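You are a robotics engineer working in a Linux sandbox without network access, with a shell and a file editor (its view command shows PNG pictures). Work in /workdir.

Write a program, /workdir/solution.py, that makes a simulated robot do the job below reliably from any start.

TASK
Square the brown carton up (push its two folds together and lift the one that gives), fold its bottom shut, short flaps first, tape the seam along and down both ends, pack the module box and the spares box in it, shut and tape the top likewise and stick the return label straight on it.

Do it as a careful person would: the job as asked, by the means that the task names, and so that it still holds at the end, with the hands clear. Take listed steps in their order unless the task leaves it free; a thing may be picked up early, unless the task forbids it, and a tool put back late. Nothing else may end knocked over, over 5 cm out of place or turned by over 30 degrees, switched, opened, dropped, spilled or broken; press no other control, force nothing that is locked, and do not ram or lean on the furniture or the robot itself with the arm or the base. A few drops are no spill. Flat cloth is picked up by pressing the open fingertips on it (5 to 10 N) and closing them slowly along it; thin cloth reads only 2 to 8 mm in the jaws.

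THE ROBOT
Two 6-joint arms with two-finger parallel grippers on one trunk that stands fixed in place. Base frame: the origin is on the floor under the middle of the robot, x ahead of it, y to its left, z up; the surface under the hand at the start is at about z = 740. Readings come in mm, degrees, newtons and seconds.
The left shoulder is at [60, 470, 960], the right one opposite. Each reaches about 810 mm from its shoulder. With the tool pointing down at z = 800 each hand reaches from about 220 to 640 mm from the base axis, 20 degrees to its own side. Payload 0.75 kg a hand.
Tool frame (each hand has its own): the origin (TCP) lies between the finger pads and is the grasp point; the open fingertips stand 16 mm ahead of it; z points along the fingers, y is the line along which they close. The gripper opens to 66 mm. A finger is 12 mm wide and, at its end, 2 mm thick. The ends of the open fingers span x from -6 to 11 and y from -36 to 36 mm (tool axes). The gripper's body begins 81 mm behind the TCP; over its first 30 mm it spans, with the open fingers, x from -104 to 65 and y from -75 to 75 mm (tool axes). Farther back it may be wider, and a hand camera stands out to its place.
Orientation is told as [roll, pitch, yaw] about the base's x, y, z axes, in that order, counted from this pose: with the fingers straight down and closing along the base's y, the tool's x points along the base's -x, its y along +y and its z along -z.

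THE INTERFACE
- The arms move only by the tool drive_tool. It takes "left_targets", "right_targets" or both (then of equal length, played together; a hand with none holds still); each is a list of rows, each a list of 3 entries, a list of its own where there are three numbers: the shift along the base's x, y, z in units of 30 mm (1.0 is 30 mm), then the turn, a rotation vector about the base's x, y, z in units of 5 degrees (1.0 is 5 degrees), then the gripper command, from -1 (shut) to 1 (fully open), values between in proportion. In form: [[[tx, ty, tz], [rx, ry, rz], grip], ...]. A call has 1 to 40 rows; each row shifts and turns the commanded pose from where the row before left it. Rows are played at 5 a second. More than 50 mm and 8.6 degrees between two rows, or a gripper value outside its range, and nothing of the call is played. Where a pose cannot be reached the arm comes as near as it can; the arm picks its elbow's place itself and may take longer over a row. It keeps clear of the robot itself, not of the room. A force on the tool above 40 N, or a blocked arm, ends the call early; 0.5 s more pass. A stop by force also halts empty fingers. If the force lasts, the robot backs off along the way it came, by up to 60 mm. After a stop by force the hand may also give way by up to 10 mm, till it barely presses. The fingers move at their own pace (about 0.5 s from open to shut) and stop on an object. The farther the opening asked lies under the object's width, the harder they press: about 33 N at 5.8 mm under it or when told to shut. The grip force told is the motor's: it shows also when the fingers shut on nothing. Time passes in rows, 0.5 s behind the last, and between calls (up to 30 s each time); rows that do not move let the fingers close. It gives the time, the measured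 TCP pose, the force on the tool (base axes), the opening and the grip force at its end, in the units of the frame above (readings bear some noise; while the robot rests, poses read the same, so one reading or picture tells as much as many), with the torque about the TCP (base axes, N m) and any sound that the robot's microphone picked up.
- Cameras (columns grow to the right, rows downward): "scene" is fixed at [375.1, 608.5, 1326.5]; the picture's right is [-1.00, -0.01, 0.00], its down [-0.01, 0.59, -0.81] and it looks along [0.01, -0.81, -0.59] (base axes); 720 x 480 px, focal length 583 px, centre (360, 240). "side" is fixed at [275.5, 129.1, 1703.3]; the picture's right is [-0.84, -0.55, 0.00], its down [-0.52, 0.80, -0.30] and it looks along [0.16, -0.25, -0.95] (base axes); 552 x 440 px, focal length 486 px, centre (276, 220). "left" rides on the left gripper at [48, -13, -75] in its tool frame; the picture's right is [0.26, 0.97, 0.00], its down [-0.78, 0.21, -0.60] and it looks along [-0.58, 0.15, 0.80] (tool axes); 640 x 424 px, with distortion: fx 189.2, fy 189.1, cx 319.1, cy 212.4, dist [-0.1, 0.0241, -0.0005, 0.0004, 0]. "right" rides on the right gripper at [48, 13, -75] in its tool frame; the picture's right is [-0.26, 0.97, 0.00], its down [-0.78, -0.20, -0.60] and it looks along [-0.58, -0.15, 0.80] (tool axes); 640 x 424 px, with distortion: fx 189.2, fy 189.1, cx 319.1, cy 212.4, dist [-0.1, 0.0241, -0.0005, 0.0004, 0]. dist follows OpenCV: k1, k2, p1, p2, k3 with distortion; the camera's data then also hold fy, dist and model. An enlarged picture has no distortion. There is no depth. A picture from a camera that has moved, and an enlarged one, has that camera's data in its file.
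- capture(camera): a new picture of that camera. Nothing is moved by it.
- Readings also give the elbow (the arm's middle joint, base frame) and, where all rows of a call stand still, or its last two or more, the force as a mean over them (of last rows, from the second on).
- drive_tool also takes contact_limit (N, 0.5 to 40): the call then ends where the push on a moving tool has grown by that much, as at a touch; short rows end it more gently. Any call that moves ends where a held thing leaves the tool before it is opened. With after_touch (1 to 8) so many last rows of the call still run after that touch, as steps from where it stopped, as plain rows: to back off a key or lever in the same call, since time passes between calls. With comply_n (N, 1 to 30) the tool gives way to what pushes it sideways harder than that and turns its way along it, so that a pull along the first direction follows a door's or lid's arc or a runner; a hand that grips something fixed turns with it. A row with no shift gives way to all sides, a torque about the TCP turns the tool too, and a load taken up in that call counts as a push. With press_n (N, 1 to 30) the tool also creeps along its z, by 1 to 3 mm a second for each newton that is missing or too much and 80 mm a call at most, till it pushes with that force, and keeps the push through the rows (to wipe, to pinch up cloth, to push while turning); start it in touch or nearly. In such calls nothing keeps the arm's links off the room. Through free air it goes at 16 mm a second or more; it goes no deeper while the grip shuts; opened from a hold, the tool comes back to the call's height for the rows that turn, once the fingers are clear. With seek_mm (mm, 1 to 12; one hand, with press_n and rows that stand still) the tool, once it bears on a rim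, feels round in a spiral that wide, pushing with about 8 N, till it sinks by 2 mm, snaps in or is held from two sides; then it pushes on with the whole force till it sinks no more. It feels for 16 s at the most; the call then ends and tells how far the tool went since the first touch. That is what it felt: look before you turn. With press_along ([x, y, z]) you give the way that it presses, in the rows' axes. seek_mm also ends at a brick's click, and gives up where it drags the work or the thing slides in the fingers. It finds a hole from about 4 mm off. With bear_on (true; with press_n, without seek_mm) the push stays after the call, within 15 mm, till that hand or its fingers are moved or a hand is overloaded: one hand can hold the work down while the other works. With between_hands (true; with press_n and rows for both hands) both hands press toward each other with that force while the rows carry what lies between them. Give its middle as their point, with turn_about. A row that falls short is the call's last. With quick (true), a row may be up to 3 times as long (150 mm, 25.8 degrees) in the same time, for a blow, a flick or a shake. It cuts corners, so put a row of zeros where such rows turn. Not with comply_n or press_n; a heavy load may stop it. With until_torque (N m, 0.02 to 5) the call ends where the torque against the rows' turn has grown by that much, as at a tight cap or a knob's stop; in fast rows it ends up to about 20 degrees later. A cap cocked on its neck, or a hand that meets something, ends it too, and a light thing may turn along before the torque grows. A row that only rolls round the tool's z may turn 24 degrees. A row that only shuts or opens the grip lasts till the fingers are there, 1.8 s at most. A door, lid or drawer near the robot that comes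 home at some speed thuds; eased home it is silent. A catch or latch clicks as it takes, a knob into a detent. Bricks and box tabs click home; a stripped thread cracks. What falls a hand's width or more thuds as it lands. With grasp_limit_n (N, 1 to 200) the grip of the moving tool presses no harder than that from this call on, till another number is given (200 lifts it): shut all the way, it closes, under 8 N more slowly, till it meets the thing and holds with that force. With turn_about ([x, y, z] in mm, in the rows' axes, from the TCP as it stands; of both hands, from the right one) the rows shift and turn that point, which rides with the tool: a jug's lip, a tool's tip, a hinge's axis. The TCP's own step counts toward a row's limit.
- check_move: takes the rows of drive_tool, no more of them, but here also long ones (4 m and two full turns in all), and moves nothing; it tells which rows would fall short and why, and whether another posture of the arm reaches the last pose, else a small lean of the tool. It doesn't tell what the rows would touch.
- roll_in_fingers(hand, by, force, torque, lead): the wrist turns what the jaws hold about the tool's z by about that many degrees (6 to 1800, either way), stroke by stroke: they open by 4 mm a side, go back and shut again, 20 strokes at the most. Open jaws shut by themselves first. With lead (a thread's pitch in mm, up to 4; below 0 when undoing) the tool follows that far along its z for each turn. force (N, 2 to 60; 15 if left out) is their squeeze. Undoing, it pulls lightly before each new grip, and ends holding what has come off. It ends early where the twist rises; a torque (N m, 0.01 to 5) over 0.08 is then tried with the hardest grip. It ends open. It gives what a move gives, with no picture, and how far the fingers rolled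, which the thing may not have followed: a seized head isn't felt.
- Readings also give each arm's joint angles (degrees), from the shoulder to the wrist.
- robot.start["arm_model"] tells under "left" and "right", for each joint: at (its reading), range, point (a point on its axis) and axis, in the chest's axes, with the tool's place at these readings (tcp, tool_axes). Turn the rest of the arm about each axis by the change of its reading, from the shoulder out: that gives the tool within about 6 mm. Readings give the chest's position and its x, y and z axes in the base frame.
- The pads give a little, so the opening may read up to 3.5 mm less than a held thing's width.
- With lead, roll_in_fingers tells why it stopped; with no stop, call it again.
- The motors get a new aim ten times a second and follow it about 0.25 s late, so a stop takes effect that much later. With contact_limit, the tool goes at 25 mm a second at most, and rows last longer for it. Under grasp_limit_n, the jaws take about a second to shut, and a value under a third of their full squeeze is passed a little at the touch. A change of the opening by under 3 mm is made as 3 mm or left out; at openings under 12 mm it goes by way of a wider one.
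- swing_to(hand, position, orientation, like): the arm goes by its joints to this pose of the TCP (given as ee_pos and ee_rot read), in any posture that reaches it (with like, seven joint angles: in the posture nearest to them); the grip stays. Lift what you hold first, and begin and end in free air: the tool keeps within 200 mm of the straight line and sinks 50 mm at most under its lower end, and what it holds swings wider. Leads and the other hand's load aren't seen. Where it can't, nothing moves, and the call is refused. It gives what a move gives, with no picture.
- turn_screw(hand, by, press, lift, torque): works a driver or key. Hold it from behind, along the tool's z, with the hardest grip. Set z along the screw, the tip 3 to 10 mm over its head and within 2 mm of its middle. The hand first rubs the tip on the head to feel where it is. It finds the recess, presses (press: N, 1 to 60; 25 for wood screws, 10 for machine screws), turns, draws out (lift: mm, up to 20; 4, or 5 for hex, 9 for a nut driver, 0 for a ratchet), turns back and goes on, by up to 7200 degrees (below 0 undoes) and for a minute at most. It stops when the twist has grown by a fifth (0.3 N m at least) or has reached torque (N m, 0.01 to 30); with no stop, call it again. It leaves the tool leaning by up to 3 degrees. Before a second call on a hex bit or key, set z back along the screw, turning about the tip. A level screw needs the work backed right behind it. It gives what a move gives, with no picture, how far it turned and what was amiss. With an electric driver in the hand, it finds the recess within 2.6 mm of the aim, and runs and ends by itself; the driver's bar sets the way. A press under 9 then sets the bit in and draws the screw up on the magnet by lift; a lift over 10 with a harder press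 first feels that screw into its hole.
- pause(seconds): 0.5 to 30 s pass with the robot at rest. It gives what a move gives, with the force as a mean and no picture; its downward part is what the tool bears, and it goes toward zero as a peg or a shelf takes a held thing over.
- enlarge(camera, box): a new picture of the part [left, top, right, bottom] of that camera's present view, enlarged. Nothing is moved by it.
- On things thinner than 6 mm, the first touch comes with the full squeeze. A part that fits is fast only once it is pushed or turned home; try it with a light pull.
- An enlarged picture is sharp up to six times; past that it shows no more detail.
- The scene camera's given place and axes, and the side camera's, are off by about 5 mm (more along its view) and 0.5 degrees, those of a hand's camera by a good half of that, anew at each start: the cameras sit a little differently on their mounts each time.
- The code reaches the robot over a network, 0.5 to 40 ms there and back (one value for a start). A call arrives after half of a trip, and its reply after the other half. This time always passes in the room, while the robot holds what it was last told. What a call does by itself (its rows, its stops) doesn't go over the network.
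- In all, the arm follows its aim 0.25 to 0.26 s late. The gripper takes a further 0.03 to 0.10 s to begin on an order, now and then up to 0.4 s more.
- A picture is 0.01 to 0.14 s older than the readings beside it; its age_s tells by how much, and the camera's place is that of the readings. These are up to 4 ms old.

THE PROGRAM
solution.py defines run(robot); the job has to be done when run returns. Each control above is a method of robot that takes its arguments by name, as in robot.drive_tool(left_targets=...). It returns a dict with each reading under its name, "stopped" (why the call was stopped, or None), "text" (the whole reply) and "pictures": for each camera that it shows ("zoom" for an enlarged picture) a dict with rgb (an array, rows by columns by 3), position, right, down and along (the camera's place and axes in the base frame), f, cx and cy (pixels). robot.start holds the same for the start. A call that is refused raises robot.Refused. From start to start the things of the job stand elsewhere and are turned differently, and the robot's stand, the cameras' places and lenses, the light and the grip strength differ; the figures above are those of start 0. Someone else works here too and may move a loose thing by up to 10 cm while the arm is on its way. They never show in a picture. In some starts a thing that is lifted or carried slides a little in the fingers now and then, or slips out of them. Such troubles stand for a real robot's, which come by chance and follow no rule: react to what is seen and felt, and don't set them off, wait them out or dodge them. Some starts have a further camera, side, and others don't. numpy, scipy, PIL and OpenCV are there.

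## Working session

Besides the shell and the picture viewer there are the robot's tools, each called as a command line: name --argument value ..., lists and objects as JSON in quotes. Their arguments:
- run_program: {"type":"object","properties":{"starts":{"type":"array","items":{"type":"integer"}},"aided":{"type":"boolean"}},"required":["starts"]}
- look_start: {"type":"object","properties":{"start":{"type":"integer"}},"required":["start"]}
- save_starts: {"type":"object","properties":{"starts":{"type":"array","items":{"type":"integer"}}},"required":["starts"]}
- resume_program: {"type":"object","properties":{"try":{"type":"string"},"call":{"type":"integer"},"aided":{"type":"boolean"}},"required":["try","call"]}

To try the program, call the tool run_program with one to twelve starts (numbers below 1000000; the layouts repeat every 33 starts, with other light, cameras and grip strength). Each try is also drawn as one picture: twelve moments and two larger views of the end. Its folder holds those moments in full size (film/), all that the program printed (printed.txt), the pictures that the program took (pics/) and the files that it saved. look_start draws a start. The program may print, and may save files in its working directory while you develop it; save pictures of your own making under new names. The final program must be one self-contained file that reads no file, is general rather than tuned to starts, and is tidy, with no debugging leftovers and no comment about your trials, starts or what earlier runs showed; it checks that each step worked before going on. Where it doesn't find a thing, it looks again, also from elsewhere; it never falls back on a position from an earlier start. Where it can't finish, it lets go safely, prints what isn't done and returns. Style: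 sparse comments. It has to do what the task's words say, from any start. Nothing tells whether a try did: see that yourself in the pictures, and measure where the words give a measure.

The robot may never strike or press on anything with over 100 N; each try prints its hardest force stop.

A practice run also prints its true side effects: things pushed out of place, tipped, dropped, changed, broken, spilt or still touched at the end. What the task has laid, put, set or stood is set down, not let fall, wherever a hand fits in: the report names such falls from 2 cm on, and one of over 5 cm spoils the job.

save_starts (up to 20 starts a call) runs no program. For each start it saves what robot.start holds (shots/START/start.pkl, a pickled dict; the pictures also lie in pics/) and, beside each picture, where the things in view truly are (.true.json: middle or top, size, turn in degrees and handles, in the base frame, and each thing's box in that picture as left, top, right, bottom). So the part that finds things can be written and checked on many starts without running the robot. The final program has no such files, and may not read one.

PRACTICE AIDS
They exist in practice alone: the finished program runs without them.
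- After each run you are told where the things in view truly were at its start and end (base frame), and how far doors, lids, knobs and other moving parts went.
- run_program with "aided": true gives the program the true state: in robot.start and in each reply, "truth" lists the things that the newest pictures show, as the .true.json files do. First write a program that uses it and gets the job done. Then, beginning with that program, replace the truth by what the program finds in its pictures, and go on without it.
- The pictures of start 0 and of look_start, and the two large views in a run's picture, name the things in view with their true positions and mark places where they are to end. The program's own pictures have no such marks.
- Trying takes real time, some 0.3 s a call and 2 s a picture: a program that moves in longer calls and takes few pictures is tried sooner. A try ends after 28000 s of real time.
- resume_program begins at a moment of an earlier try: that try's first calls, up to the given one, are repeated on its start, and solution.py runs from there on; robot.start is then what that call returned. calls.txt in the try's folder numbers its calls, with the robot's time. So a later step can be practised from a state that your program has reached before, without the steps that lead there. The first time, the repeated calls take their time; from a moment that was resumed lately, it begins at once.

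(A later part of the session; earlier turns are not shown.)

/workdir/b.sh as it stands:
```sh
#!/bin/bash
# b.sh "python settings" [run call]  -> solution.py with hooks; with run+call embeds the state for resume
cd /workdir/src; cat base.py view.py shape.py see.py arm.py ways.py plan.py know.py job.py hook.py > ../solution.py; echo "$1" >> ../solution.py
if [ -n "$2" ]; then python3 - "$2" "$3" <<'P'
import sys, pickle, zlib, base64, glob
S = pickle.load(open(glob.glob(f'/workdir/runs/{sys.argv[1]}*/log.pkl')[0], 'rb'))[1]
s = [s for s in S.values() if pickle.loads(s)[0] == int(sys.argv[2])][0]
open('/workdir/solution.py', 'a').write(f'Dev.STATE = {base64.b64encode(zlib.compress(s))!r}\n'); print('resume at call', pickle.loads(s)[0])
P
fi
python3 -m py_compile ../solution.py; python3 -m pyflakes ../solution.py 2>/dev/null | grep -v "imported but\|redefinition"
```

```bash
cd /workdir; W=190 ./L 138_start77 583 690 | grep  "heard\|ENDS\|TROUB"; cat src/see.py
```

```text
[593] roll_o:1844 l [338 -130 847] e[7 4 2] 1d F[-1 0 21] o | r [540 -341 922] e[-6 6 1] 2d F[-7 -4 -3] w23.0 heard: rip
[594] roll_o:1844 l [338 -130 847] e[7 4 2] 1d F[-2 0 22] o | r [540 -342 951] e[-6 6 -4] 2d F[5 -3 -12] w23.0 heard: rip
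[595] tape:1868 l [338 -130 847] e[7 4 2] 1d F[0 3 19] o | r [535 -336 991] e[0 0 -5] 1d F[16 -2 -5] w22.4 heard: rip
[598] tape:1871 r [434 -228 1015] e[-4 3 -2] 1d F[9 2 4] w21.8 heard: rip, rip, rip
[603] tape:1876 r [244 -25 992] e[-6 5 -8] 3d F[1 -11 0] w22.7 heard: rip, rip, rip, rip
[605] roll_o:1844 l [363 -85 847] e[2 2 4] 2d F[-1 0 20] w31.4 | r [210 15 942] e[6 -3 1] 2d F[-2 -5 -3] w23.4 heard: rip
[606] roll_o:1844 l [363 -85 846] e[2 2 3] 2d F[0 -1 20] w31.4 | r [209 14 916] e[4 -4 2] 2d F[-4 2 1] w23.4 heard: rip
[608] tape:1882 r [402 -186 1086] e[2 6 2] F[-5 -4 -8] w22.1 heard: snap
[625] ENDS [True, True]

# ---------------------------------------------------------------- finding things

CELL = 5.0
GRID = np.dstack(np.meshgrid(np.arange(100, 801, CELL), np.arange(-800, 701, CELL), indexing='ij'))


def level(z): return np.dstack([GRID, np.full(GRID.shape[:2], z)])


def cells(image, P):
    """The values of a map of the bench at these points."""
    i = np.clip(np.rint((P[..., :2] - GRID[0, 0]) / CELL), 0, A(GRID.shape[:2]) - 1).astype(int)
    return image[i[..., 0], i[..., 1]]


def spot(views, thing, near=None, within=150):
    """Match a thing's stencil with what the views show from above; returns its place and the share that matched."""
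    shown = sum(v.shows(level(BENCH + thing.level)) for v in views)
    known = np.max([TINTED, colours('white')] + [c for c, _ in thing.stencil], axis=0)
    plan = shown / np.maximum(shown @ known, 0.7 + 0.1 * len(views))[..., None]
    maps = [(plan @ c).astype(np.float32) for c, _ in thing.stencil]
    likely = cv2.blur(maps[0], (21, 21))[::2, ::2] * (1 if near is None else norm(GRID[::2, ::2] - near[:2]) < within)
    P = GRID[::2, ::2][likely >= max(0.3 * likely.max(), 0.01)]
    best = A([0.0, 0, 0]), 0.0
    for yaw in np.arange(-180, thing.period - 180, 7.5) if len(P) else ():
        shares = [cells(m, P[:, None] + points @ rz(yaw)[:2, :2].T).mean(1) for m, (_, points) in zip(maps, thing.stencil)]
        share = np.prod(shares, axis=0)**(1 / len(maps))
        if share.max() > best[1]:
            best = A([*P[share.argmax()], yaw]), share.max()
    return best


def first_hit(faces, eye, rays):
    """The nearest face that each ray meets (-1 for none), and how far along the ray."""
    n = np.cross(faces[:, 2] - faces[:, 0], faces[:, 3] - faces[:, 1])
    slope = rays @ n.T
    t = ((faces[:, 0] - eye) * n).sum(1) / np.where(np.abs(slope) < 1e-9, 1e-9, slope)
    hit = t > 0
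    for i in range(4):
        m = np.cross(n, faces[:, (i + 1) % 4] - faces[:, i])
        hit &= ((eye - faces[:, i]) * m).sum(1) + t * (rays @ m.T) >= 0
    t = np.where(hit, t, np.inf)
    return np.where(hit.any(1), t.argmin(1), -1), t.min(1)


def on_edges(faces, edge, s):
    a, b = faces.reshape(-1, 3)[edge], np.roll(faces, -1, 1).reshape(-1, 3)[edge]
    return a + s[:, None] * (b - a)


def outline(view, T, faces, kinds):
    """Points where a face borders on another surface: edge, place along it, pixel and outward normal."""
    eye, side = T[:3, 3], (np.roll(faces, -1, 1) - faces).reshape(-1, 3)
    count = np.minimum(norm(side) * view.f[0] / np.maximum(norm(faces.reshape(-1, 3) + side / 2 - eye), 60) / 6 + 0.7, 30).astype(int)
    edge = np.repeat(np.arange(len(side)), count)
    s = (np.arange(len(edge)) - np.repeat(np.cumsum(count) - count, count) + 0.5) / np.repeat(count, count)
    X = on_edges(faces, edge, s)
    uv = view.project(X, T)
    keep = ((X - eye) @ T[:3, 2] > 0.45 * norm(X - eye)) & (uv > 5).all(1) & (uv < A(view.rgb.shape[1::-1]) - 6).all(1)
    edge, s, X, uv = edge[keep], s[keep], X[keep], uv[keep]
    out = np.cross(side[edge], X - eye)
    out *= (0.02 / np.maximum(norm(out), 1e-9) * np.sign(((X - faces.mean(1)[edge // 4]) * out).sum(1)))[:, None]
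    inner, outer = (first_hit(faces, eye, X - eye + k * out)[0] for k in (-1, 1))
    keep = (inner == edge // 4) & ((outer < 0) | (kinds[outer] != kinds[inner])) & INSIDE[kinds[inner]].any(1)
    along = view.project(X + 0.01 * side[edge], T) - uv
    normal = along[:, ::-1] * [1, -1] / np.maximum(norm(along), 1e-9)[:, None]
    normal *= np.sign(((view.project(X + out, T) - uv) * normal).sum(1))[:, None]
    return edge[keep], s[keep], uv[keep], normal[keep]


def find_edges(view, uv, normal, kinds, reach, w=3):
    """How far along each normal the edge lies in the picture, how clear it is, and whether the place is in plain view."""
    t = np.arange(-reach - w, reach + w + 1.0)
    P, side = uv[:, None] + t[:, None] * normal[:, None], normal[:, None, ::-1] * [1, -1]
    line = sum(sample(view.image(), P + k * side) for k in (-1, 0, 1)) / 3
    own, other = (np.einsum('ijk,ik->ij', line[..., :-3], m[kinds]) for m in (INSIDE, OUTSIDE))
    n = len(t) - 2 * w
    score = sum(own[:, k:k + n] for k in range(w)) * sum(other[:, w + 1 + k:w + 1 + k + n] for k in range(w)) / w**2
    t, step = t[w:-w], norm(line[:, w + 1:w + 1 + n, -3:] - line[:, w - 1:w - 1 + n, -3:])**2
    best = (score * np.exp(-0.2 * (t / reach)**2)).argmax(1)
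    step *= np.abs(np.arange(n) - best[:, None]) <= 2
    return (step * t).sum(1) / np.maximum(step.sum(1), 1e-6), score[np.arange(len(uv)), best], (own + other).mean(1) > 0.7


def jacobian(f, x):
    r = f(x)
    return r, np.column_stack([(f(x + 0.01 * e) - r) / 0.01 for e in np.eye(len(x))])


def fit(views, things, cameras=(), reaches=(16, 10, 6, 4, 3), others=()):
    """Move the things, and correct the cameras, till the outlines lie on the edges in the pictures."""
    x = np.concatenate([t.x for t in things] + [c.error for c in cameras])
    prior = np.concatenate([t.x for t in things] + [0 * c.error for c in cameras])
    sigma = np.concatenate([t.sigma for t in [*things, *cameras]])
    cuts, free = np.cumsum([len(t.sigma) for t in [*things, *cameras]])[:-1], sigma > 0
    kinds = np.concatenate([t.kinds for t in [*things, *others]])
    owner = np.concatenate([[i] * len(t.kinds) for i, t in enumerate([*things, *others])])

    def scene(values):
        x[free] = values
        parts = np.split(x, cuts)
        errors = dict(zip(cameras, parts[len(things):]))
        return (np.concatenate([t.faces(p) for t, p in zip(things, parts)] + [t.faces(t.x) for t in others]),
                [v.pose(errors.get(v.camera)) for v in views])

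    def misses(values):
        faces, poses = scene(values)
        return np.concatenate([((v.project(on_edges(faces, edge, s), T) - uv) * normal).sum(1)
                               for v, T, (edge, s, uv, normal, _) in zip(views, poses, found)])

    now = x[free]
    for reach in reaches:
        faces, poses = scene(now)
        found, absent = [], []
        for v, T in zip(views, poses):
            edge, s, uv, normal = outline(v, T, faces, kinds)
            off, score, plain = find_edges(v, uv, normal, kinds[edge // 4], reach) if len(uv) else (s, s, s > 0)
            absent += list(owner[edge // 4][plain & (score <= 0.25)])
            keep = (score > 0.25) & (owner[edge // 4] < len(things))
            found.append([a[keep] for a in (edge, s, uv + off[:, None] * normal, normal, score)])
        score = np.concatenate([f[4] for f in found])
        r, J = jacobian(misses, now)
        step = 0 * now
        for c in np.geomspace(reach, max(0.8, reach / 6), 8):
            weight = score / (1 + ((r + J @ step) / c)**2)**2 / max(1.5, reach / 3)**2
            H = (J.T * weight) @ J + np.diag(sigma[free]**-2.0)
            step = -np.linalg.solve(H, (J.T * weight) @ r + (now - prior[free]) / sigma[free]**2)
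        now = now + step
    x[free] = now
    good = owner[np.concatenate([f[0] for f in found]) // 4][np.abs(r + J @ step) < 2]
    for i, (thing, part) in enumerate(zip(things, np.split(x, cuts))):
        thing.x, thing.support = part, int((good == i).sum())
        thing.match = thing.support / (thing.support + absent.count(i) + 5)
    for camera, part in zip(cameras, np.split(x, cuts)[len(things):]):
        camera.error = part


def align(views, things):
    """A first correction of the cameras, from where each picture by itself shows the things."""
    cameras = list(dict.fromkeys(v.camera for v in views))
    seen = []
    for v in views:
        for i, thing in enumerate(things):
            x, share = spot([v], thing)
            if share > 0.72:
                X = at(place(x), [*thing.stencil[0][1].mean(0), thing.level])
                seen.append((v, i, v.project(X), X))
    start = A([np.median([X for _, k, _, X in seen if k == i] or [np.zeros(3)], axis=0) for i in range(len(things))])
    sigma = np.concatenate([np.tile([60, 60, 1], len(things))] + [c.sigma + 1e-6 for c in cameras])

    def misses(u):
        x = u * sigma
        errors, places = dict(zip(cameras, x[start.size:].reshape(len(cameras), -1))), start + x[:start.size].reshape(-1, 3)
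        return np.concatenate([(v.project(places[i], v.pose(errors[v.camera])) - uv) * 150 / v.f for v, i, uv, _ in seen])

    if len(seen) < 8:
        return
    u = np.zeros(len(sigma))
    for c in (30, 20, 10, 6, 4, 4):
        r, J = jacobian(misses, u)
        weight = np.repeat(1 / (1 + (norm(r.reshape(-1, 2)) / c)**2)**2, 2) / 4
        u -= np.linalg.solve((J.T * weight) @ J + np.eye(len(u)), (J.T * weight) @ r + u)
    for camera, error in zip(cameras, (u * sigma)[start.size:].reshape(len(cameras), -1)):
        camera.error = error


def heights(views, things):
    """The bench's front edge, and how high whatever else may stand: space is free where bench shows through it."""
    Z = A([1, 15, 30, 45, 65, 90, 120, 160, 210, 280.0])
    free = np.zeros((len(Z), *GRID.shape[:2]), bool)
    beside = cv2.dilate(Room(0 * GRID[..., 0], things).reliefs[..., -1], np.ones((7, 7))) > 0
    for v in views:
        bench, T = (v.image()[..., :-3] @ colours('bench') > 0.7).astype(np.uint8), v.pose()
        known = bench.copy()
        for face in np.concatenate([t.faces(t.x) for t in things]):
            if ((face - T[:3, 3]) @ T[:3, 2] > 0.4 * norm(face - T[:3, 3])).all():
                rim = v.project(rims(face[None], 20), T).round().astype(np.int32)
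                cv2.polylines(cv2.fillPoly(known, [rim], 1), [rim], True, 1, 9)
        clear = cv2.erode(np.dstack([bench, known]), np.ones((5, 5))).astype(np.float32)
        for i, z in enumerate(Z):
            seen = sample(clear, np.clip(v.project(level(BENCH + z), T), -9, 9999)) > 0.9
            free[i] |= np.where(beside, seen[..., 1], seen[..., 0])
    free[0] &= free[1]  # shiny parts mirror the bench in their sides
    free[-1] = True
    x, y = GRID[:, 0, 0], GRID[0, :, 1]
    bench = cv2.morphologyEx(free[0].astype(np.uint8), cv2.MORPH_OPEN, np.ones((7, 7)))
    front = np.median(x[bench[:, np.abs(y + 100) < 300].argmax(0)])
    right = y[bench[np.abs(x - front - 150) < 100].argmax(1)].max()
    return front, (Z[free.argmax(0)] - 1) * (GRID > [front + 20, right + 30]).all(-1)


class Room:
    """How far points keep from what stands on the bench, up to 30 mm."""

    def __init__(self, unknown, things):
        relief = np.where(unknown > 0, unknown + BENCH, 0).astype(np.float32)
        for face in (face for t in things for face in t.faces(t.x)):
            cover = np.zeros_like(relief)
            cv2.fillConvexPoly(cover, ((face[:, :2] - GRID[0, 0]) / CELL * 16).astype(np.int32)[:, ::-1].copy(), face[:, 2].max(), shift=4)
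            relief = np.maximum(relief, cover)
        self.reliefs = np.dstack([cv2.dilate(relief, cv2.getStructuringElement(cv2.MORPH_ELLIPSE, (n, n))) for n in range(1, 13, 2)])
        self.wide = cv2.dilate(relief, cv2.getStructuringElement(cv2.MORPH_ELLIPSE, (17, 17))).clip(
            np.where(GRID[..., 0] < TRUNK[0] + 25, TRUNK[1] - 12, BENCH + 35))

    def floor(self, P): return cells(self.wide, P) + 20

    def __call__(self, P):
        return np.maximum(P[..., 2:] - cells(self.reliefs, P), CELL * np.arange(6)).min(-1).clip(0, 30)


def tape_shows(views, U, end):
    """Whether the middle of that end wall differs in colour from its sides, down to 30 mm below the rim; None if unseen."""
    P = at(U, np.dstack(np.broadcast_arrays(104 * end, np.r_[-56:-40:4, -8:8:2, 44:60:4], np.arange(-34, -11, 2)[:, None])))
    contrasts = []
    for v in views:
        seen = sample(v.rgb * v.camera.gain, np.clip(v.project(P), -9, 9999))
        if unit(v.pose()[:3, 3] - P[0, 8]) @ U[:3, 0] * end > 0.3 and (chroma(seen).sum(-1) > 0.1).mean() > 0.95:
            left, a, b, right = np.log(seen.reshape(3, 4, 4, 4, 3).mean((1, 3)) + 4).swapaxes(0, 1)
            contrasts.append(norm(a + b - left - right).min() / 2)
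    return bool(max(contrasts) > 0.12) if contrasts else None
```

```bash
cd /workdir; ./b.sh "Dev.tries = 8"
```

```text
(no output)
```

run_program --starts '[147,160,144,143,156,140,157,151]' --aided true

```text
start 147: the program ran to its end; ended at 2051 s after 1052 calls; force stops 0; side effects: none; picture: runs/139_start147/film.png
truly, at the start (base frame, mm): brown carton middle [319.0, -3.0, 742.0], turned -101.0 degrees; module box middle [344.0, 173.0, 755.0], turned 1.0 degrees; brown carton inside top [278.0, 5.0, 813.0], turned -101.0 degrees; spares box middle [273.0, 297.0, 756.0], turned 134.0 degrees; return label middle [503.0, 219.0, 815.0], turned -114.0 degrees; guide pin middle [390.0, 460.0, 753.0], turned -87.0 degrees; brown carton left wall middle [325.0, 26.0, 748.0], turned to 2.0 degrees (shut 90.0, open 0.0); guide pin middle [450.0, 460.0, 753.0], turned -95.0 degrees; brown carton left top flap middle [404.0, 11.0, 748.0], turned to 0.0 degrees (shut 90.0, open 0.0); brown carton front top flap middle [402.0, -20.0, 742.0], turned to 0.0 degrees (shut 90.0, open 0.0); brown carton back wall middle [292.0, -141.0, 751.0], turned to 178.0 degrees (shut 90.0, open 0.0); brown carton back top flap middle [374.0, -157.0, 751.0], turned to 0.0 degrees (shut 90.0, open 0.0); power socket middle [325.0, 460.0, 749.0], turned 3.0 degrees; label feeder middle [533.0, 206.0, 777.0], turned -114.0 degrees; brown carton left bottom flap middle [247.0, 42.0, 748.0], turned to 0.0 degrees (shut 90.0, open 0.0); brown carton front bottom flap middle [237.0, 13.0, 742.0], turned to 0.0 degrees (shut 90.0, open 0.0)
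truly, at the end (base frame, mm): brown carton middle [325.0, -198.0, 859.0], turned -41.0 degrees; module box middle [419.0, 330.0, 755.0], turned 0.0 degrees; brown carton inside top [373.0, -144.0, 901.0], turned -41.0 degrees; spares box middle [267.0, 377.0, 756.0], turned 113.0 degrees; return label middle [503.0, 219.0, 815.0], turned -114.0 degrees; brown carton left bottom flap middle [323.0, -100.0, 903.0], turned to 90.0 degrees (shut 90.0, open 0.0); brown carton back bottom flap middle [397.0, -117.0, 907.0], turned to 90.3 degrees (shut 90.0, open 0.0); brown carton front bottom flap middle [349.0, -171.0, 907.0], turned to 90.3 degrees (shut 90.0, open 0.0); brown carton left wall middle [296.0, -77.0, 859.0], turned to 89.8 degrees (shut 90.0, open 0.0); brown carton right bottom flap middle [423.0, -187.0, 903.0], turned to 90.0 degrees (shut 90.0, open 0.0); brown carton back wall middle [420.0, -90.0, 859.0], turned to 90.2 degrees (shut 90.0, open 0.0); brown carton right wall middle [450.0, -211.0, 859.0], turned to 89.8 degrees (shut 90.0, open 0.0); brown carton left top flap middle [296.0, -77.0, 779.0], turned to 0.0 degrees (shut 90.0, open 0.0); blue tape gun middle [392.0, -357.0, 769.0], turned 4.0 degrees; brown carton right top flap middle [449.0, -211.0, 779.0], turned to -0.0 degrees (shut 90.0, open 0.0); brown carton back top flap middle [420.0, -91.0, 775.0], turned to 1.8 degrees (shut 90.0, open 0.0)
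truly, parts that move: brown carton left wall turns from 90 (shut) to 0 (open) degrees: 2 at the start, 2 to 135 on the way, 89.8 at the end; brown carton left top flap turns from 90 (shut) to 0 (open) degrees: 0 at the start, 0 to 0 on the way, 0 at the end; brown carton front top flap turns from 90 (shut) to 0 (open) degrees: 0 at the start, -2.3 to 7.2 on the way, 0.3 at the end; brown carton back wall turns from 90 (shut) to 0 (open) degrees: 178 at the start, 45 to 178 on the way, 90.2 at the end; brown carton back top flap turns from 90 (shut) to 0 (open) degrees: 0 at the start, -5 to 3.4 on the way, 1.8 at the end; brown carton left bottom flap turns from 90 (shut) to 0 (open) degrees: 0 at the start, 0 to 104.7 on the way, 90 at the end; brown carton front bottom flap turns from 90 (shut) to 0 (open) degrees: 0 at the start, 0 to 90.4 on the way, 90.3 at the end; brown carton right top flap turns from 90 (shut) to 0 (open) degrees: -0 at the start, -0 to -0 on the way, -0 at the end
[354] 3 the tape has not run from end to end
[452] 3 the tape has not run from end to end
[552] 3 the tape has not run from end to end
[650] 3 the tape has not run from end to end
[750] 3 the tape has not run from end to end
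[848] 3 the tape has not run from end to end
[947] 3 the tape has not run from end to end
[1047] 3 the tape has not run from end to end
Not done 3

start 160: the program ran to its end; ended at 1610 s after 855 calls; force stops 0; side effects: none; picture: runs/139_start160/film.png
truly, at the start (base frame, mm): brown carton middle [359.0, -160.0, 742.0], turned -90.0 degrees; module box middle [288.0, 29.0, 755.0], turned 1.0 degrees; brown carton inside top [317.0, -160.0, 813.0], turned -90.0 degrees; spares box middle [296.0, 159.0, 756.0], turned -97.0 degrees; return label middle [446.0, 105.0, 815.0], turned -68.0 degrees; label feeder middle [477.0, 117.0, 777.0], turned -68.0 degrees; brown carton left wall middle [359.0, -130.0, 748.0], turned to 2.0 degrees (shut 90.0, open 0.0); brown carton left bottom flap middle [279.0, -130.0, 748.0], turned to 0.0 degrees (shut 90.0, open 0.0); brown carton left top flap middle [439.0, -131.0, 748.0], turned to 0.0 degrees (shut 90.0, open 0.0); guide pin middle [390.0, 310.0, 753.0], turned -87.0 degrees; brown carton front bottom flap middle [275.0, -160.0, 742.0], turned to 0.0 degrees (shut 90.0, open 0.0); power socket middle [325.0, 310.0, 749.0], turned 3.0 degrees; brown carton front top flap middle [443.0, -161.0, 742.0], turned to 0.0 degrees (shut 90.0, open 0.0); guide pin middle [450.0, 310.0, 753.0], turned -95.0 degrees; brown carton back bottom flap middle [274.0, -300.0, 751.0], turned to 0.0 degrees (shut 90.0, open 0.0); brown carton back wall middle [358.0, -300.0, 751.0], turned to 178.0 degrees (shut 90.0, open 0.0)
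truly, at the end (base frame, mm): brown carton middle [434.0, -118.0, 790.0], turned -46.0 degrees; module box middle [379.0, -167.0, 762.0], turned -48.0 degrees; brown carton inside top [382.0, -168.0, 748.0], turned -46.0 degrees; spares box middle [377.0, -167.0, 793.0], turned -47.0 degrees; return label middle [353.0, -187.0, 840.0], turned -138.0 degrees; brown carton left top flap middle [334.0, -120.0, 834.0], turned to 89.9 degrees (shut 90.0, open 0.0); brown carton back top flap middle [354.0, -191.0, 838.0], turned to 90.2 degrees (shut 90.0, open 0.0); brown carton front top flap middle [408.0, -143.0, 838.0], turned to 90.2 degrees (shut 90.0, open 0.0); brown carton left wall middle [310.0, -94.0, 790.0], turned to 91.5 degrees (shut 90.0, open 0.0); brown carton back wall middle [328.0, -215.0, 790.0], turned to 88.5 degrees (shut 90.0, open 0.0); brown carton right top flap middle [427.0, -214.0, 834.0], turned to 89.9 degrees (shut 90.0, open 0.0); brown carton left bottom flap middle [334.0, -120.0, 745.0], turned to 89.7 degrees (shut 90.0, open 0.0); brown carton right wall middle [451.0, -240.0, 790.0], turned to 91.5 degrees (shut 90.0, open 0.0); brown carton back bottom flap middle [354.0, -191.0, 742.0], turned to 90.0 degrees (shut 90.0, open 0.0); brown carton front bottom flap middle [408.0, -143.0, 742.0], turned to 90.0 degrees (shut 90.0, open 0.0); brown carton right bottom flap middle [427.0, -214.0, 745.0], turned to 89.7 degrees (shut 90.0, open 0.0)
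truly, parts that move: brown carton left wall turns from 90 (shut) to 0 (open) degrees: 2 at the start, 2 to 135 on the way, 91.5 at the end; brown carton left bottom flap turns from 90 (shut) to 0 (open) degrees: 0 at the start, -0.4 to 109.2 on the way, 89.7 at the end; brown carton left top flap turns from 90 (shut) to 0 (open) degrees: 0 at the start, -0.2 to 105.8 on the way, 89.9 at the end; brown carton front bottom flap turns from 90 (shut) to 0 (open) degrees: 0 at the start, -1.5 to 90.4 on the way, 90 at the end; brown carton front top flap turns from 90 (shut) to 0 (open) degrees: 0 at the start, -57.3 to 90.4 on the way, 90.2 at the end; brown carton back bottom flap turns from 90 (shut) to 0 (open) degrees: 0 at the start, -1.5 to 90.4 on the way, 90 at the end; brown carton back wall turns from 90 (shut) to 0 (open) degrees: 178 at the start, 45 to 178 on the way, 88.5 at the end; brown carton right wall turns from 90 (shut) to 0 (open) degrees: 2 at the start, 2 to 135 on the way, 91.5 at the end
[283] 3 the tape has not run from end to end
[690] 8 the tape has not run from end to end

start 144: the program ran to its end; ended at 1366 s after 757 calls; force stops 0; side effects: none; picture: runs/139_start144/film.png
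truly, at the start (base frame, mm): module box middle [377.0, -24.0, 755.0], turned 10.0 degrees; brown carton inside top [440.0, -177.0, 813.0], turned -111.0 degrees; spares box middle [367.0, 94.0, 756.0], turned -113.0 degrees; return label middle [546.0, 42.0, 815.0], turned -96.0 degrees; brown carton back bottom flap middle [351.0, -292.0, 751.0], turned to 0.0 degrees (shut 90.0, open 0.0); brown carton right bottom flap middle [344.0, -322.0, 744.0], turned to -0.0 degrees (shut 90.0, open 0.0); brown carton back wall middle [429.0, -322.0, 751.0], turned to 178.0 degrees (shut 90.0, open 0.0); brown carton right wall middle [419.0, -351.0, 744.0], turned to 2.0 degrees (shut 90.0, open 0.0); brown carton front bottom flap middle [401.0, -162.0, 742.0], turned to 0.0 degrees (shut 90.0, open 0.0); brown carton left bottom flap middle [416.0, -135.0, 748.0], turned to 0.0 degrees (shut 90.0, open 0.0); label feeder middle [579.0, 39.0, 777.0], turned -96.0 degrees; power socket middle [425.0, 310.0, 749.0], turned 3.0 degrees; brown carton left wall middle [490.0, -164.0, 748.0], turned to 2.0 degrees (shut 90.0, open 0.0); brown carton back top flap middle [508.0, -353.0, 751.0], turned to 0.0 degrees (shut 90.0, open 0.0); brown carton right top flap middle [493.0, -379.0, 744.0], turned to -0.0 degrees (shut 90.0, open 0.0); guide pin middle [490.0, 310.0, 753.0], turned -87.0 degrees
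truly, at the end (base frame, mm): brown carton middle [478.0, -118.0, 790.0], turned -47.0 degrees; module box middle [426.0, -166.0, 762.0], turned -48.0 degrees; brown carton inside top [425.0, -167.0, 748.0], turned -47.0 degrees; spares box middle [424.0, -164.0, 793.0], turned -46.0 degrees; return label middle [399.0, -184.0, 840.0], turned -137.0 degrees; brown carton left top flap middle [378.0, -117.0, 834.0], turned to 89.9 degrees (shut 90.0, open 0.0); brown carton back top flap middle [396.0, -188.0, 838.0], turned to 90.2 degrees (shut 90.0, open 0.0); brown carton front top flap middle [452.0, -142.0, 838.0], turned to 90.2 degrees (shut 90.0, open 0.0); brown carton left wall middle [355.0, -90.0, 790.0], turned to 91.6 degrees (shut 90.0, open 0.0); brown carton back wall middle [370.0, -212.0, 790.0], turned to 88.4 degrees (shut 90.0, open 0.0); brown carton right top flap middle [470.0, -213.0, 834.0], turned to 89.9 degrees (shut 90.0, open 0.0); brown carton left bottom flap middle [378.0, -117.0, 745.0], turned to 89.7 degrees (shut 90.0, open 0.0); brown carton right wall middle [493.0, -240.0, 790.0], turned to 91.6 degrees (shut 90.0, open 0.0); brown carton back bottom flap middle [396.0, -188.0, 742.0], turned to 90.0 degrees (shut 90.0, open 0.0); label feeder middle [579.0, 39.0, 777.0], turned -96.0 degrees; blue tape gun middle [517.0, -519.0, 769.0], turned 21.0 degrees
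truly, parts that move: brown carton back bottom flap turns from 90 (shut) to 0 (open) degrees: 0 at the start, -0.2 to 90.4 on the way, 90 at the end; brown carton right bottom flap turns from 90 (shut) to 0 (open) degrees: -0 at the start, -0 to 107.1 on the way, 89.7 at the end; brown carton back wall turns from 90 (shut) to 0 (open) degrees: 178 at the start, 45 to 178 on the way, 88.4 at the end; brown carton right wall turns from 90 (shut) to 0 (open) degrees: 2 at the start, 2 to 135 on the way, 91.6 at the end; brown carton front bottom flap turns from 90 (shut) to 0 (open) degrees: 0 at the start, -0.1 to 90.4 on the way, 90 at the end; brown carton left bottom flap turns from 90 (shut) to 0 (open) degrees: 0 at the start, 0 to 109.4 on the way, 89.7 at the end; brown carton left wall turns from 90 (shut) to 0 (open) degrees: 2 at the start, 2 to 135 on the way, 91.6 at the end; brown carton back top flap turns from 90 (shut) to 0 (open) degrees: 0 at the start, -58.1 to 90.4 on the way, 90.2 at the end
[450] 7 stopped in row 6 (left hand): the held thing left the tool; the commanded pose is now the measured one
[510] 7 stopped in row 6 (right hand): the held thing left the tool; the commanded pose is now the measured one

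start 143: the program ran to its end; ended at 1206 s after 657 calls; force stops 0; side effects: none; picture: runs/139_start143/film.png
truly, at the start (base frame, mm): brown carton middle [365.0, -53.0, 742.0], turned -112.0 degrees; module box middle [317.0, 171.0, 755.0], turned -43.0 degrees; brown carton inside top [326.0, -37.0, 813.0], turned -112.0 degrees; spares box middle [333.0, 354.0, 756.0], turned -7.0 degrees; return label middle [472.0, 250.0, 815.0], turned -82.0 degrees; brown carton left wall middle [376.0, -25.0, 748.0], turned to 2.0 degrees (shut 90.0, open 0.0); brown carton left bottom flap middle [302.0, 5.0, 748.0], turned to 0.0 degrees (shut 90.0, open 0.0); brown carton front bottom flap middle [287.0, -21.0, 742.0], turned to 0.0 degrees (shut 90.0, open 0.0); brown carton left top flap middle [451.0, -55.0, 748.0], turned to 0.0 degrees (shut 90.0, open 0.0); brown carton front top flap middle [443.0, -84.0, 742.0], turned to 0.0 degrees (shut 90.0, open 0.0); label feeder middle [505.0, 255.0, 777.0], turned -82.0 degrees; brown carton back wall middle [313.0, -183.0, 751.0], turned to 178.0 degrees (shut 90.0, open 0.0); brown carton back bottom flap middle [235.0, -151.0, 751.0], turned to 0.0 degrees (shut 90.0, open 0.0); brown carton back top flap middle [390.0, -214.0, 751.0], turned to 0.0 degrees (shut 90.0, open 0.0); brown carton right wall middle [301.0, -211.0, 744.0], turned to 2.0 degrees (shut 90.0, open 0.0); brown carton right bottom flap middle [227.0, -181.0, 744.0], turned to -0.0 degrees (shut 90.0, open 0.0)
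truly, at the end (base frame, mm): brown carton middle [430.0, -117.0, 790.0], turned -45.0 degrees; module box middle [375.0, -163.0, 762.0], turned -44.0 degrees; brown carton inside top [379.0, -168.0, 748.0], turned -45.0 degrees; spares box middle [377.0, -164.0, 793.0], turned -45.0 degrees; return label middle [353.0, -187.0, 840.0], turned -134.0 degrees; brown carton left top flap middle [330.0, -121.0, 834.0], turned to 89.9 degrees (shut 90.0, open 0.0); brown carton back top flap middle [351.0, -191.0, 838.0], turned to 90.2 degrees (shut 90.0, open 0.0); brown carton front top flap middle [405.0, -142.0, 838.0], turned to 90.1 degrees (shut 90.0, open 0.0); brown carton left wall middle [305.0, -95.0, 790.0], turned to 91.3 degrees (shut 90.0, open 0.0); brown carton back wall middle [326.0, -217.0, 790.0], turned to 88.7 degrees (shut 90.0, open 0.0); brown carton right top flap middle [426.0, -213.0, 834.0], turned to 89.9 degrees (shut 90.0, open 0.0); brown carton left bottom flap middle [330.0, -121.0, 745.0], turned to 89.7 degrees (shut 90.0, open 0.0); brown carton right wall middle [450.0, -238.0, 790.0], turned to 91.3 degrees (shut 90.0, open 0.0); brown carton back bottom flap middle [351.0, -191.0, 742.0], turned to 90.0 degrees (shut 90.0, open 0.0); brown carton front bottom flap middle [405.0, -142.0, 742.0], turned to 90.0 degrees (shut 90.0, open 0.0); brown carton right bottom flap middle [426.0, -213.0, 745.0], turned to 89.7 degrees (shut 90.0, open 0.0)
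truly, parts that move: brown carton left wall turns from 90 (shut) to 0 (open) degrees: 2 at the start, 2 to 135 on the way, 91.3 at the end; brown carton left bottom flap turns from 90 (shut) to 0 (open) degrees: 0 at the start, 0 to 107.5 on the way, 89.7 at the end; brown carton front bottom flap turns from 90 (shut) to 0 (open) degrees: 0 at the start, -1.5 to 90.4 on the way, 90 at the end; brown carton left top flap turns from 90 (shut) to 0 (open) degrees: 0 at the start, 0 to 103.8 on the way, 89.9 at the end; brown carton front top flap turns from 90 (shut) to 0 (open) degrees: 0 at the start, -57.4 to 90.4 on the way, 90.1 at the end; brown carton back wall turns from 90 (shut) to 0 (open) degrees: 178 at the start, 45 to 178 on the way, 88.7 at the end; brown carton back bottom flap turns from 90 (shut) to 0 (open) degrees: 0 at the start, -3.5 to 90.4 on the way, 90 at the end; brown carton back top flap turns from 90 (shut) to 0 (open) degrees: 0 at the start, -58.2 to 90.4 on the way, 90.2 at the end
[409] 7 stopped in row 8 (right hand): the held thing left the tool; the commanded pose is now the measured one

start 156: the program ran to its end; ended at 1256 s after 686 calls; force stops 0; side effects: none; picture: runs/139_start156/film.png
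truly, at the start (base frame, mm): brown carton middle [337.0, -168.0, 742.0], turned -77.0 degrees; module box middle [318.0, 34.0, 755.0], turned -7.0 degrees; brown carton inside top [296.0, -178.0, 813.0], turned -77.0 degrees; spares box middle [308.0, 138.0, 756.0], turned -103.0 degrees; return label middle [446.0, 154.0, 815.0], turned -93.0 degrees; brown carton back top flap middle [451.0, -285.0, 751.0], turned to 0.0 degrees (shut 90.0, open 0.0); brown carton back wall middle [370.0, -304.0, 751.0], turned to 178.0 degrees (shut 90.0, open 0.0); blue tape gun middle [432.0, -463.0, 769.0], turned -3.0 degrees; label feeder middle [479.0, 152.0, 777.0], turned -93.0 degrees; brown carton back bottom flap middle [288.0, -324.0, 751.0], turned to 0.0 degrees (shut 90.0, open 0.0); brown carton front top flap middle [419.0, -149.0, 742.0], turned to 0.0 degrees (shut 90.0, open 0.0); brown carton left top flap middle [408.0, -120.0, 748.0], turned to 0.0 degrees (shut 90.0, open 0.0); brown carton left wall middle [330.0, -139.0, 748.0], turned to 2.0 degrees (shut 90.0, open 0.0); leaflet middle [731.0, -166.0, 873.0], turned -91.0 degrees; brown carton front bottom flap middle [255.0, -188.0, 742.0], turned to 0.0 degrees (shut 90.0, open 0.0); brown carton left bottom flap middle [252.0, -158.0, 748.0], turned to 0.0 degrees (shut 90.0, open 0.0)
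truly, at the end (base frame, mm): brown carton middle [433.0, -117.0, 790.0], turned -47.0 degrees; module box middle [378.0, -166.0, 762.0], turned 133.0 degrees; brown carton inside top [381.0, -166.0, 748.0], turned -47.0 degrees; return label middle [359.0, -182.0, 840.0], turned -136.0 degrees; brown carton left top flap middle [334.0, -118.0, 834.0], turned to 89.9 degrees (shut 90.0, open 0.0); brown carton back top flap middle [353.0, -189.0, 838.0], turned to 90.3 degrees (shut 90.0, open 0.0); brown carton front top flap middle [407.0, -141.0, 838.0], turned to 90.2 degrees (shut 90.0, open 0.0); brown carton left wall middle [310.0, -91.0, 790.0], turned to 91.0 degrees (shut 90.0, open 0.0); brown carton back wall middle [327.0, -214.0, 790.0], turned to 89.0 degrees (shut 90.0, open 0.0); brown carton right top flap middle [426.0, -213.0, 834.0], turned to 89.9 degrees (shut 90.0, open 0.0); brown carton left bottom flap middle [334.0, -118.0, 745.0], turned to 89.7 degrees (shut 90.0, open 0.0); brown carton right wall middle [450.0, -240.0, 790.0], turned to 91.0 degrees (shut 90.0, open 0.0); brown carton back bottom flap middle [353.0, -189.0, 742.0], turned to 90.0 degrees (shut 90.0, open 0.0); brown carton front bottom flap middle [407.0, -141.0, 742.0], turned to 90.0 degrees (shut 90.0, open 0.0); label feeder middle [479.0, 152.0, 777.0], turned -93.0 degrees; blue tape gun middle [439.0, -457.0, 769.0], turned 4.0 degrees
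truly, parts that move: brown carton back top flap turns from 90 (shut) to 0 (open) degrees: 0 at the start, -58 to 90.4 on the way, 90.3 at the end; brown carton back wall turns from 90 (shut) to 0 (open) degrees: 178 at the start, 45 to 178 on the way, 89 at the end; brown carton back bottom flap turns from 90 (shut) to 0 (open) degrees: 0 at the start, 0 to 90.4 on the way, 90 at the end; brown carton front top flap turns from 90 (shut) to 0 (open) degrees: 0 at the start, -56.8 to 90.4 on the way, 90.2 at the end; brown carton left top flap turns from 90 (shut) to 0 (open) degrees: 0 at the start, 0 to 109.2 on the way, 89.9 at the end; brown carton left wall turns from 90 (shut) to 0 (open) degrees: 2 at the start, 2 to 135 on the way, 91 at the end; brown carton front bottom flap turns from 90 (shut) to 0 (open) degrees: 0 at the start, -0.1 to 90.4 on the way, 90 at the end; brown carton left bottom flap turns from 90 (shut) to 0 (open) degrees: 0 at the start, 0 to 109.5 on the way, 89.7 at the end

start 140: the program ran to its end; ended at 1451 s after 775 calls; force stops 0; side effects: none; picture: runs/139_start140/film.png
truly, at the start (base frame, mm): brown carton middle [463.0, -96.0, 742.0], turned -76.0 degrees; module box middle [403.0, 92.0, 755.0], turned -2.0 degrees; brown carton inside top [422.0, -106.0, 813.0], turned -76.0 degrees; spares box middle [447.0, 308.0, 756.0], turned -97.0 degrees; return label middle [637.0, 142.0, 815.0], turned -61.0 degrees; brown carton left bottom flap middle [378.0, -86.0, 748.0], turned to 0.0 degrees (shut 90.0, open 0.0); brown carton front bottom flap middle [382.0, -116.0, 742.0], turned to 0.0 degrees (shut 90.0, open 0.0); brown carton left wall middle [456.0, -66.0, 748.0], turned to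 2.0 degrees (shut 90.0, open 0.0); brown carton back bottom flap middle [415.0, -252.0, 751.0], turned to 0.0 degrees (shut 90.0, open 0.0); brown carton left top flap middle [533.0, -47.0, 748.0], turned to 0.0 degrees (shut 90.0, open 0.0); brown carton back wall middle [497.0, -231.0, 751.0], turned to 178.0 degrees (shut 90.0, open 0.0); brown carton right bottom flap middle [426.0, -280.0, 744.0], turned to -0.0 degrees (shut 90.0, open 0.0); brown carton front top flap middle [544.0, -75.0, 742.0], turned to 0.0 degrees (shut 90.0, open 0.0); brown carton right wall middle [504.0, -261.0, 744.0], turned to 2.0 degrees (shut 90.0, open 0.0); brown carton back top flap middle [578.0, -211.0, 751.0], turned to 0.0 degrees (shut 90.0, open 0.0); power socket middle [425.0, 410.0, 749.0], turned 3.0 degrees
truly, at the end (base frame, mm): brown carton middle [395.0, -207.0, 859.0], turned -35.0 degrees; module box middle [335.0, 244.0, 755.0], turned 67.0 degrees; brown carton inside top [437.0, -148.0, 901.0], turned -35.0 degrees; spares box middle [447.0, 308.0, 756.0], turned -97.0 degrees; return label middle [637.0, 142.0, 815.0], turned -61.0 degrees; blue tape gun middle [489.0, -405.0, 769.0], turned 26.0 degrees; brown carton right wall middle [518.0, -205.0, 859.0], turned to 91.6 degrees (shut 90.0, open 0.0); brown carton front top flap middle [395.0, -207.0, 775.0], turned to -1.2 degrees (shut 90.0, open 0.0); brown carton right top flap middle [518.0, -205.0, 779.0], turned to 0.2 degrees (shut 90.0, open 0.0); brown carton right bottom flap middle [489.0, -186.0, 903.0], turned to 90.0 degrees (shut 90.0, open 0.0); power socket middle [425.0, 410.0, 749.0], turned 3.0 degrees; brown carton front bottom flap middle [416.0, -178.0, 907.0], turned to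 90.3 degrees (shut 90.0, open 0.0); guide pin middle [490.0, 410.0, 753.0], turned -87.0 degrees; capacitor middle [420.0, 465.0, 753.0], turned -95.0 degrees; magnet foot middle [485.0, 465.0, 750.0], turned -88.0 degrees; guide pin middle [550.0, 410.0, 753.0], turned -95.0 degrees
truly, parts that move: brown carton left bottom flap turns from 90 (shut) to 0 (open) degrees: 0 at the start, 0 to 109.5 on the way, 90 at the end; brown carton front bottom flap turns from 90 (shut) to 0 (open) degrees: 0 at the start, 0 to 90.4 on the way, 90.3 at the end; brown carton left wall turns from 90 (shut) to 0 (open) degrees: 2 at the start, 2 to 135 on the way, 91.6 at the end; brown carton back bottom flap turns from 90 (shut) to 0 (open) degrees: 0 at the start, 0 to 90.4 on the way, 90.3 at the end; brown carton left top flap turns from 90 (shut) to 0 (open) degrees: 0 at the start, 0 to 0.1 on the way, 0.1 at the end; brown carton back wall turns from 90 (shut) to 0 (open) degrees: 178 at the start, 45 to 178 on the way, 88.4 at the end; brown carton right bottom flap turns from 90 (shut) to 0 (open) degrees: -0 at the start, -0 to 106 on the way, 90 at the end; brown carton front top flap turns from 90 (shut) to 0 (open) degrees: 0 at the start, -2.9 to 9.5 on the way, -1.2 at the end
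[118] 1 the walls do not stand square
[325] 3 the tape has not run from end to end
[424] 3 the tape has not run from end to end
[474] 3 the right arm cannot get there
[531] 3 the right arm cannot get there
[589] 3 the right arm cannot get there
[647] 3 the right arm cannot get there
[706] 3 the right arm cannot get there
[765] 3 the right arm cannot get there
Not done 3

start 157: the program ran to its end; ended at 1215 s after 648 calls; force stops 0; side effects: none; picture: runs/139_start157/film.png
truly, at the start (base frame, mm): brown carton middle [320.0, 15.0, 742.0], turned -103.0 degrees; module box middle [320.0, 196.0, 755.0], turned -2.0 degrees; brown carton inside top [279.0, 25.0, 813.0], turned -103.0 degrees; spares box middle [300.0, 300.0, 756.0], turned -22.0 degrees; return label middle [462.0, 329.0, 815.0], turned -106.0 degrees; brown carton left wall middle [327.0, 45.0, 748.0], turned to 2.0 degrees (shut 90.0, open 0.0); brown carton left bottom flap middle [249.0, 62.0, 748.0], turned to 0.0 degrees (shut 90.0, open 0.0); brown carton front bottom flap middle [239.0, 34.0, 742.0], turned to 0.0 degrees (shut 90.0, open 0.0); brown carton back wall middle [290.0, -121.0, 751.0], turned to 178.0 degrees (shut 90.0, open 0.0); brown carton back bottom flap middle [208.0, -103.0, 751.0], turned to 0.0 degrees (shut 90.0, open 0.0); brown carton left top flap middle [405.0, 28.0, 748.0], turned to 0.0 degrees (shut 90.0, open 0.0); brown carton front top flap middle [402.0, -3.0, 742.0], turned to 0.0 degrees (shut 90.0, open 0.0); label feeder middle [494.0, 320.0, 777.0], turned -106.0 degrees; brown carton right wall middle [284.0, -151.0, 744.0], turned to 2.0 degrees (shut 90.0, open 0.0); brown carton back top flap middle [372.0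, -139.0, 751.0], turned to 0.0 degrees (shut 90.0, open 0.0); guide pin middle [390.0, 510.0, 753.0], turned -87.0 degrees
truly, at the end (base frame, mm): brown carton middle [428.0, -77.0, 790.0], turned -47.0 degrees; module box middle [373.0, -124.0, 762.0], turned -47.0 degrees; return label middle [344.0, -149.0, 840.0], turned -138.0 degrees; brown carton left top flap middle [329.0, -77.0, 834.0], turned to 89.9 degrees (shut 90.0, open 0.0); brown carton back top flap middle [347.0, -148.0, 838.0], turned to 90.3 degrees (shut 90.0, open 0.0); brown carton front top flap middle [402.0, -101.0, 838.0], turned to 90.2 degrees (shut 90.0, open 0.0); brown carton left wall middle [305.0, -50.0, 790.0], turned to 91.1 degrees (shut 90.0, open 0.0); brown carton back wall middle [321.0, -172.0, 790.0], turned to 88.9 degrees (shut 90.0, open 0.0); brown carton right top flap middle [420.0, -173.0, 834.0], turned to 89.9 degrees (shut 90.0, open 0.0); brown carton left bottom flap middle [329.0, -77.0, 745.0], turned to 89.7 degrees (shut 90.0, open 0.0); brown carton right wall middle [444.0, -199.0, 790.0], turned to 91.1 degrees (shut 90.0, open 0.0); brown carton back bottom flap middle [347.0, -148.0, 742.0], turned to 90.0 degrees (shut 90.0, open 0.0); brown carton front bottom flap middle [402.0, -101.0, 742.0], turned to 90.0 degrees (shut 90.0, open 0.0); blue tape gun middle [446.0, -300.0, 769.0], turned 2.0 degrees; label feeder middle [494.0, 320.0, 777.0], turned -106.0 degrees
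truly, parts that move: brown carton left wall turns from 90 (shut) to 0 (open) degrees: 2 at the start, 2 to 135 on the way, 91.1 at the end; brown carton left bottom flap turns from 90 (shut) to 0 (open) degrees: 0 at the start, 0 to 107.8 on the way, 89.7 at the end; brown carton front bottom flap turns from 90 (shut) to 0 (open) degrees: 0 at the start, 0 to 90.4 on the way, 90 at the end; brown carton back wall turns from 90 (shut) to 0 (open) degrees: 178 at the start, 45 to 178 on the way, 88.9 at the end; brown carton back bottom flap turns from 90 (shut) to 0 (open) degrees: 0 at the start, 0 to 90.4 on the way, 90 at the end; brown carton left top flap turns from 90 (shut) to 0 (open) degrees: 0 at the start, 0 to 101 on the way, 89.9 at the end; brown carton front top flap turns from 90 (shut) to 0 (open) degrees: 0 at the start, -56 to 90.4 on the way, 90.2 at the end; brown carton right wall turns from 90 (shut) to 0 (open) degrees: 2 at the start, 2 to 135 on the way, 91.1 at the end

start 151: the program ran to its end; ended at 1567 s after 839 calls; force stops 0; side effects: none; picture: runs/139_start151/film.png
truly, at the start (base frame, mm): module box middle [387.0, 79.0, 755.0], turned -2.0 degrees; brown carton inside top [467.0, -160.0, 813.0], turned -124.0 degrees; spares box middle [358.0, 225.0, 756.0], turned -39.0 degrees; return label middle [524.0, 49.0, 815.0], turned -85.0 degrees; label feeder middle [557.0, 52.0, 777.0], turned -85.0 degrees; brown carton back bottom flap middle [354.0, -252.0, 751.0], turned to 0.0 degrees (shut 90.0, open 0.0); brown carton front bottom flap middle [433.0, -136.0, 742.0], turned to 0.0 degrees (shut 90.0, open 0.0); brown carton right bottom flap middle [341.0, -279.0, 744.0], turned to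 -0.0 degrees (shut 90.0, open 0.0); brown carton left bottom flap middle [453.0, -114.0, 748.0], turned to 0.0 degrees (shut 90.0, open 0.0); brown carton back wall middle [424.0, -299.0, 751.0], turned to 178.0 degrees (shut 90.0, open 0.0); power socket middle [375.0, 360.0, 749.0], turned 3.0 degrees; brown carton right wall middle [407.0, -324.0, 744.0], turned to 2.0 degrees (shut 90.0, open 0.0); brown carton left wall middle [519.0, -158.0, 748.0], turned to 2.0 degrees (shut 90.0, open 0.0); guide pin middle [440.0, 360.0, 753.0], turned -87.0 degrees; guide pin middle [500.0, 360.0, 753.0], turned -95.0 degrees; capacitor middle [370.0, 415.0, 753.0], turned -95.0 degrees
truly, at the end (base frame, mm): brown carton middle [470.0, -120.0, 790.0], turned -47.0 degrees; module box middle [416.0, -170.0, 762.0], turned 132.0 degrees; brown carton inside top [418.0, -169.0, 748.0], turned -47.0 degrees; spares box middle [415.0, -165.0, 793.0], turned -47.0 degrees; return label middle [393.0, -190.0, 840.0], turned -137.0 degrees; brown carton left top flap middle [372.0, -121.0, 834.0], turned to 89.9 degrees (shut 90.0, open 0.0); brown carton back top flap middle [390.0, -192.0, 838.0], turned to 90.3 degrees (shut 90.0, open 0.0); brown carton front top flap middle [444.0, -144.0, 838.0], turned to 90.2 degrees (shut 90.0, open 0.0); brown carton left wall middle [347.0, -94.0, 790.0], turned to 90.9 degrees (shut 90.0, open 0.0); brown carton back wall middle [364.0, -217.0, 790.0], turned to 89.1 degrees (shut 90.0, open 0.0); brown carton right top flap middle [463.0, -216.0, 834.0], turned to 89.9 degrees (shut 90.0, open 0.0); brown carton left bottom flap middle [372.0, -121.0, 745.0], turned to 89.7 degrees (shut 90.0, open 0.0); brown carton right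 wall middle [487.0, -243.0, 790.0], turned to 90.9 degrees (shut 90.0, open 0.0); brown carton back bottom flap middle [390.0, -192.0, 742.0], turned to 90.0 degrees (shut 90.0, open 0.0); brown carton front bottom flap middle [444.0, -144.0, 742.0], turned to 90.0 degrees (shut 90.0, open 0.0); brown carton right bottom flap middle [463.0, -216.0, 745.0], turned to 89.7 degrees (shut 90.0, open 0.0)
truly, parts that move: brown carton back bottom flap turns from 90 (shut) to 0 (open) degrees: 0 at the start, 0 to 90.4 on the way, 90 at the end; brown carton front bottom flap turns from 90 (shut) to 0 (open) degrees: 0 at the start, -0.1 to 90.4 on the way, 90 at the end; brown carton right bottom flap turns from 90 (shut) to 0 (open) degrees: -0 at the start, -0 to 108.9 on the way, 89.7 at the end; brown carton left bottom flap turns from 90 (shut) to 0 (open) degrees: 0 at the start, 0 to 109.5 on the way, 89.7 at the end; brown carton back wall turns from 90 (shut) to 0 (open) degrees: 178 at the start, 45 to 178 on the way, 89.1 at the end; brown carton right wall turns from 90 (shut) to 0 (open) degrees: 2 at the start, 2 to 135 on the way, 90.9 at the end; brown carton left wall turns from 90 (shut) to 0 (open) degrees: 2 at the start, 2 to 135 on the way, 90.9 at the end; brown carton back top flap turns from 90 (shut) to 0 (open) degrees: 0 at the start, -58.5 to 90.4 on the way, 90.3 at the end
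[264] 3 the tape has not run from end to end
[526] 7 the spares box has moved
[587] 7 stopped in row 6 (right hand): the held thing left the tool; the commanded pose is now the measured one
```

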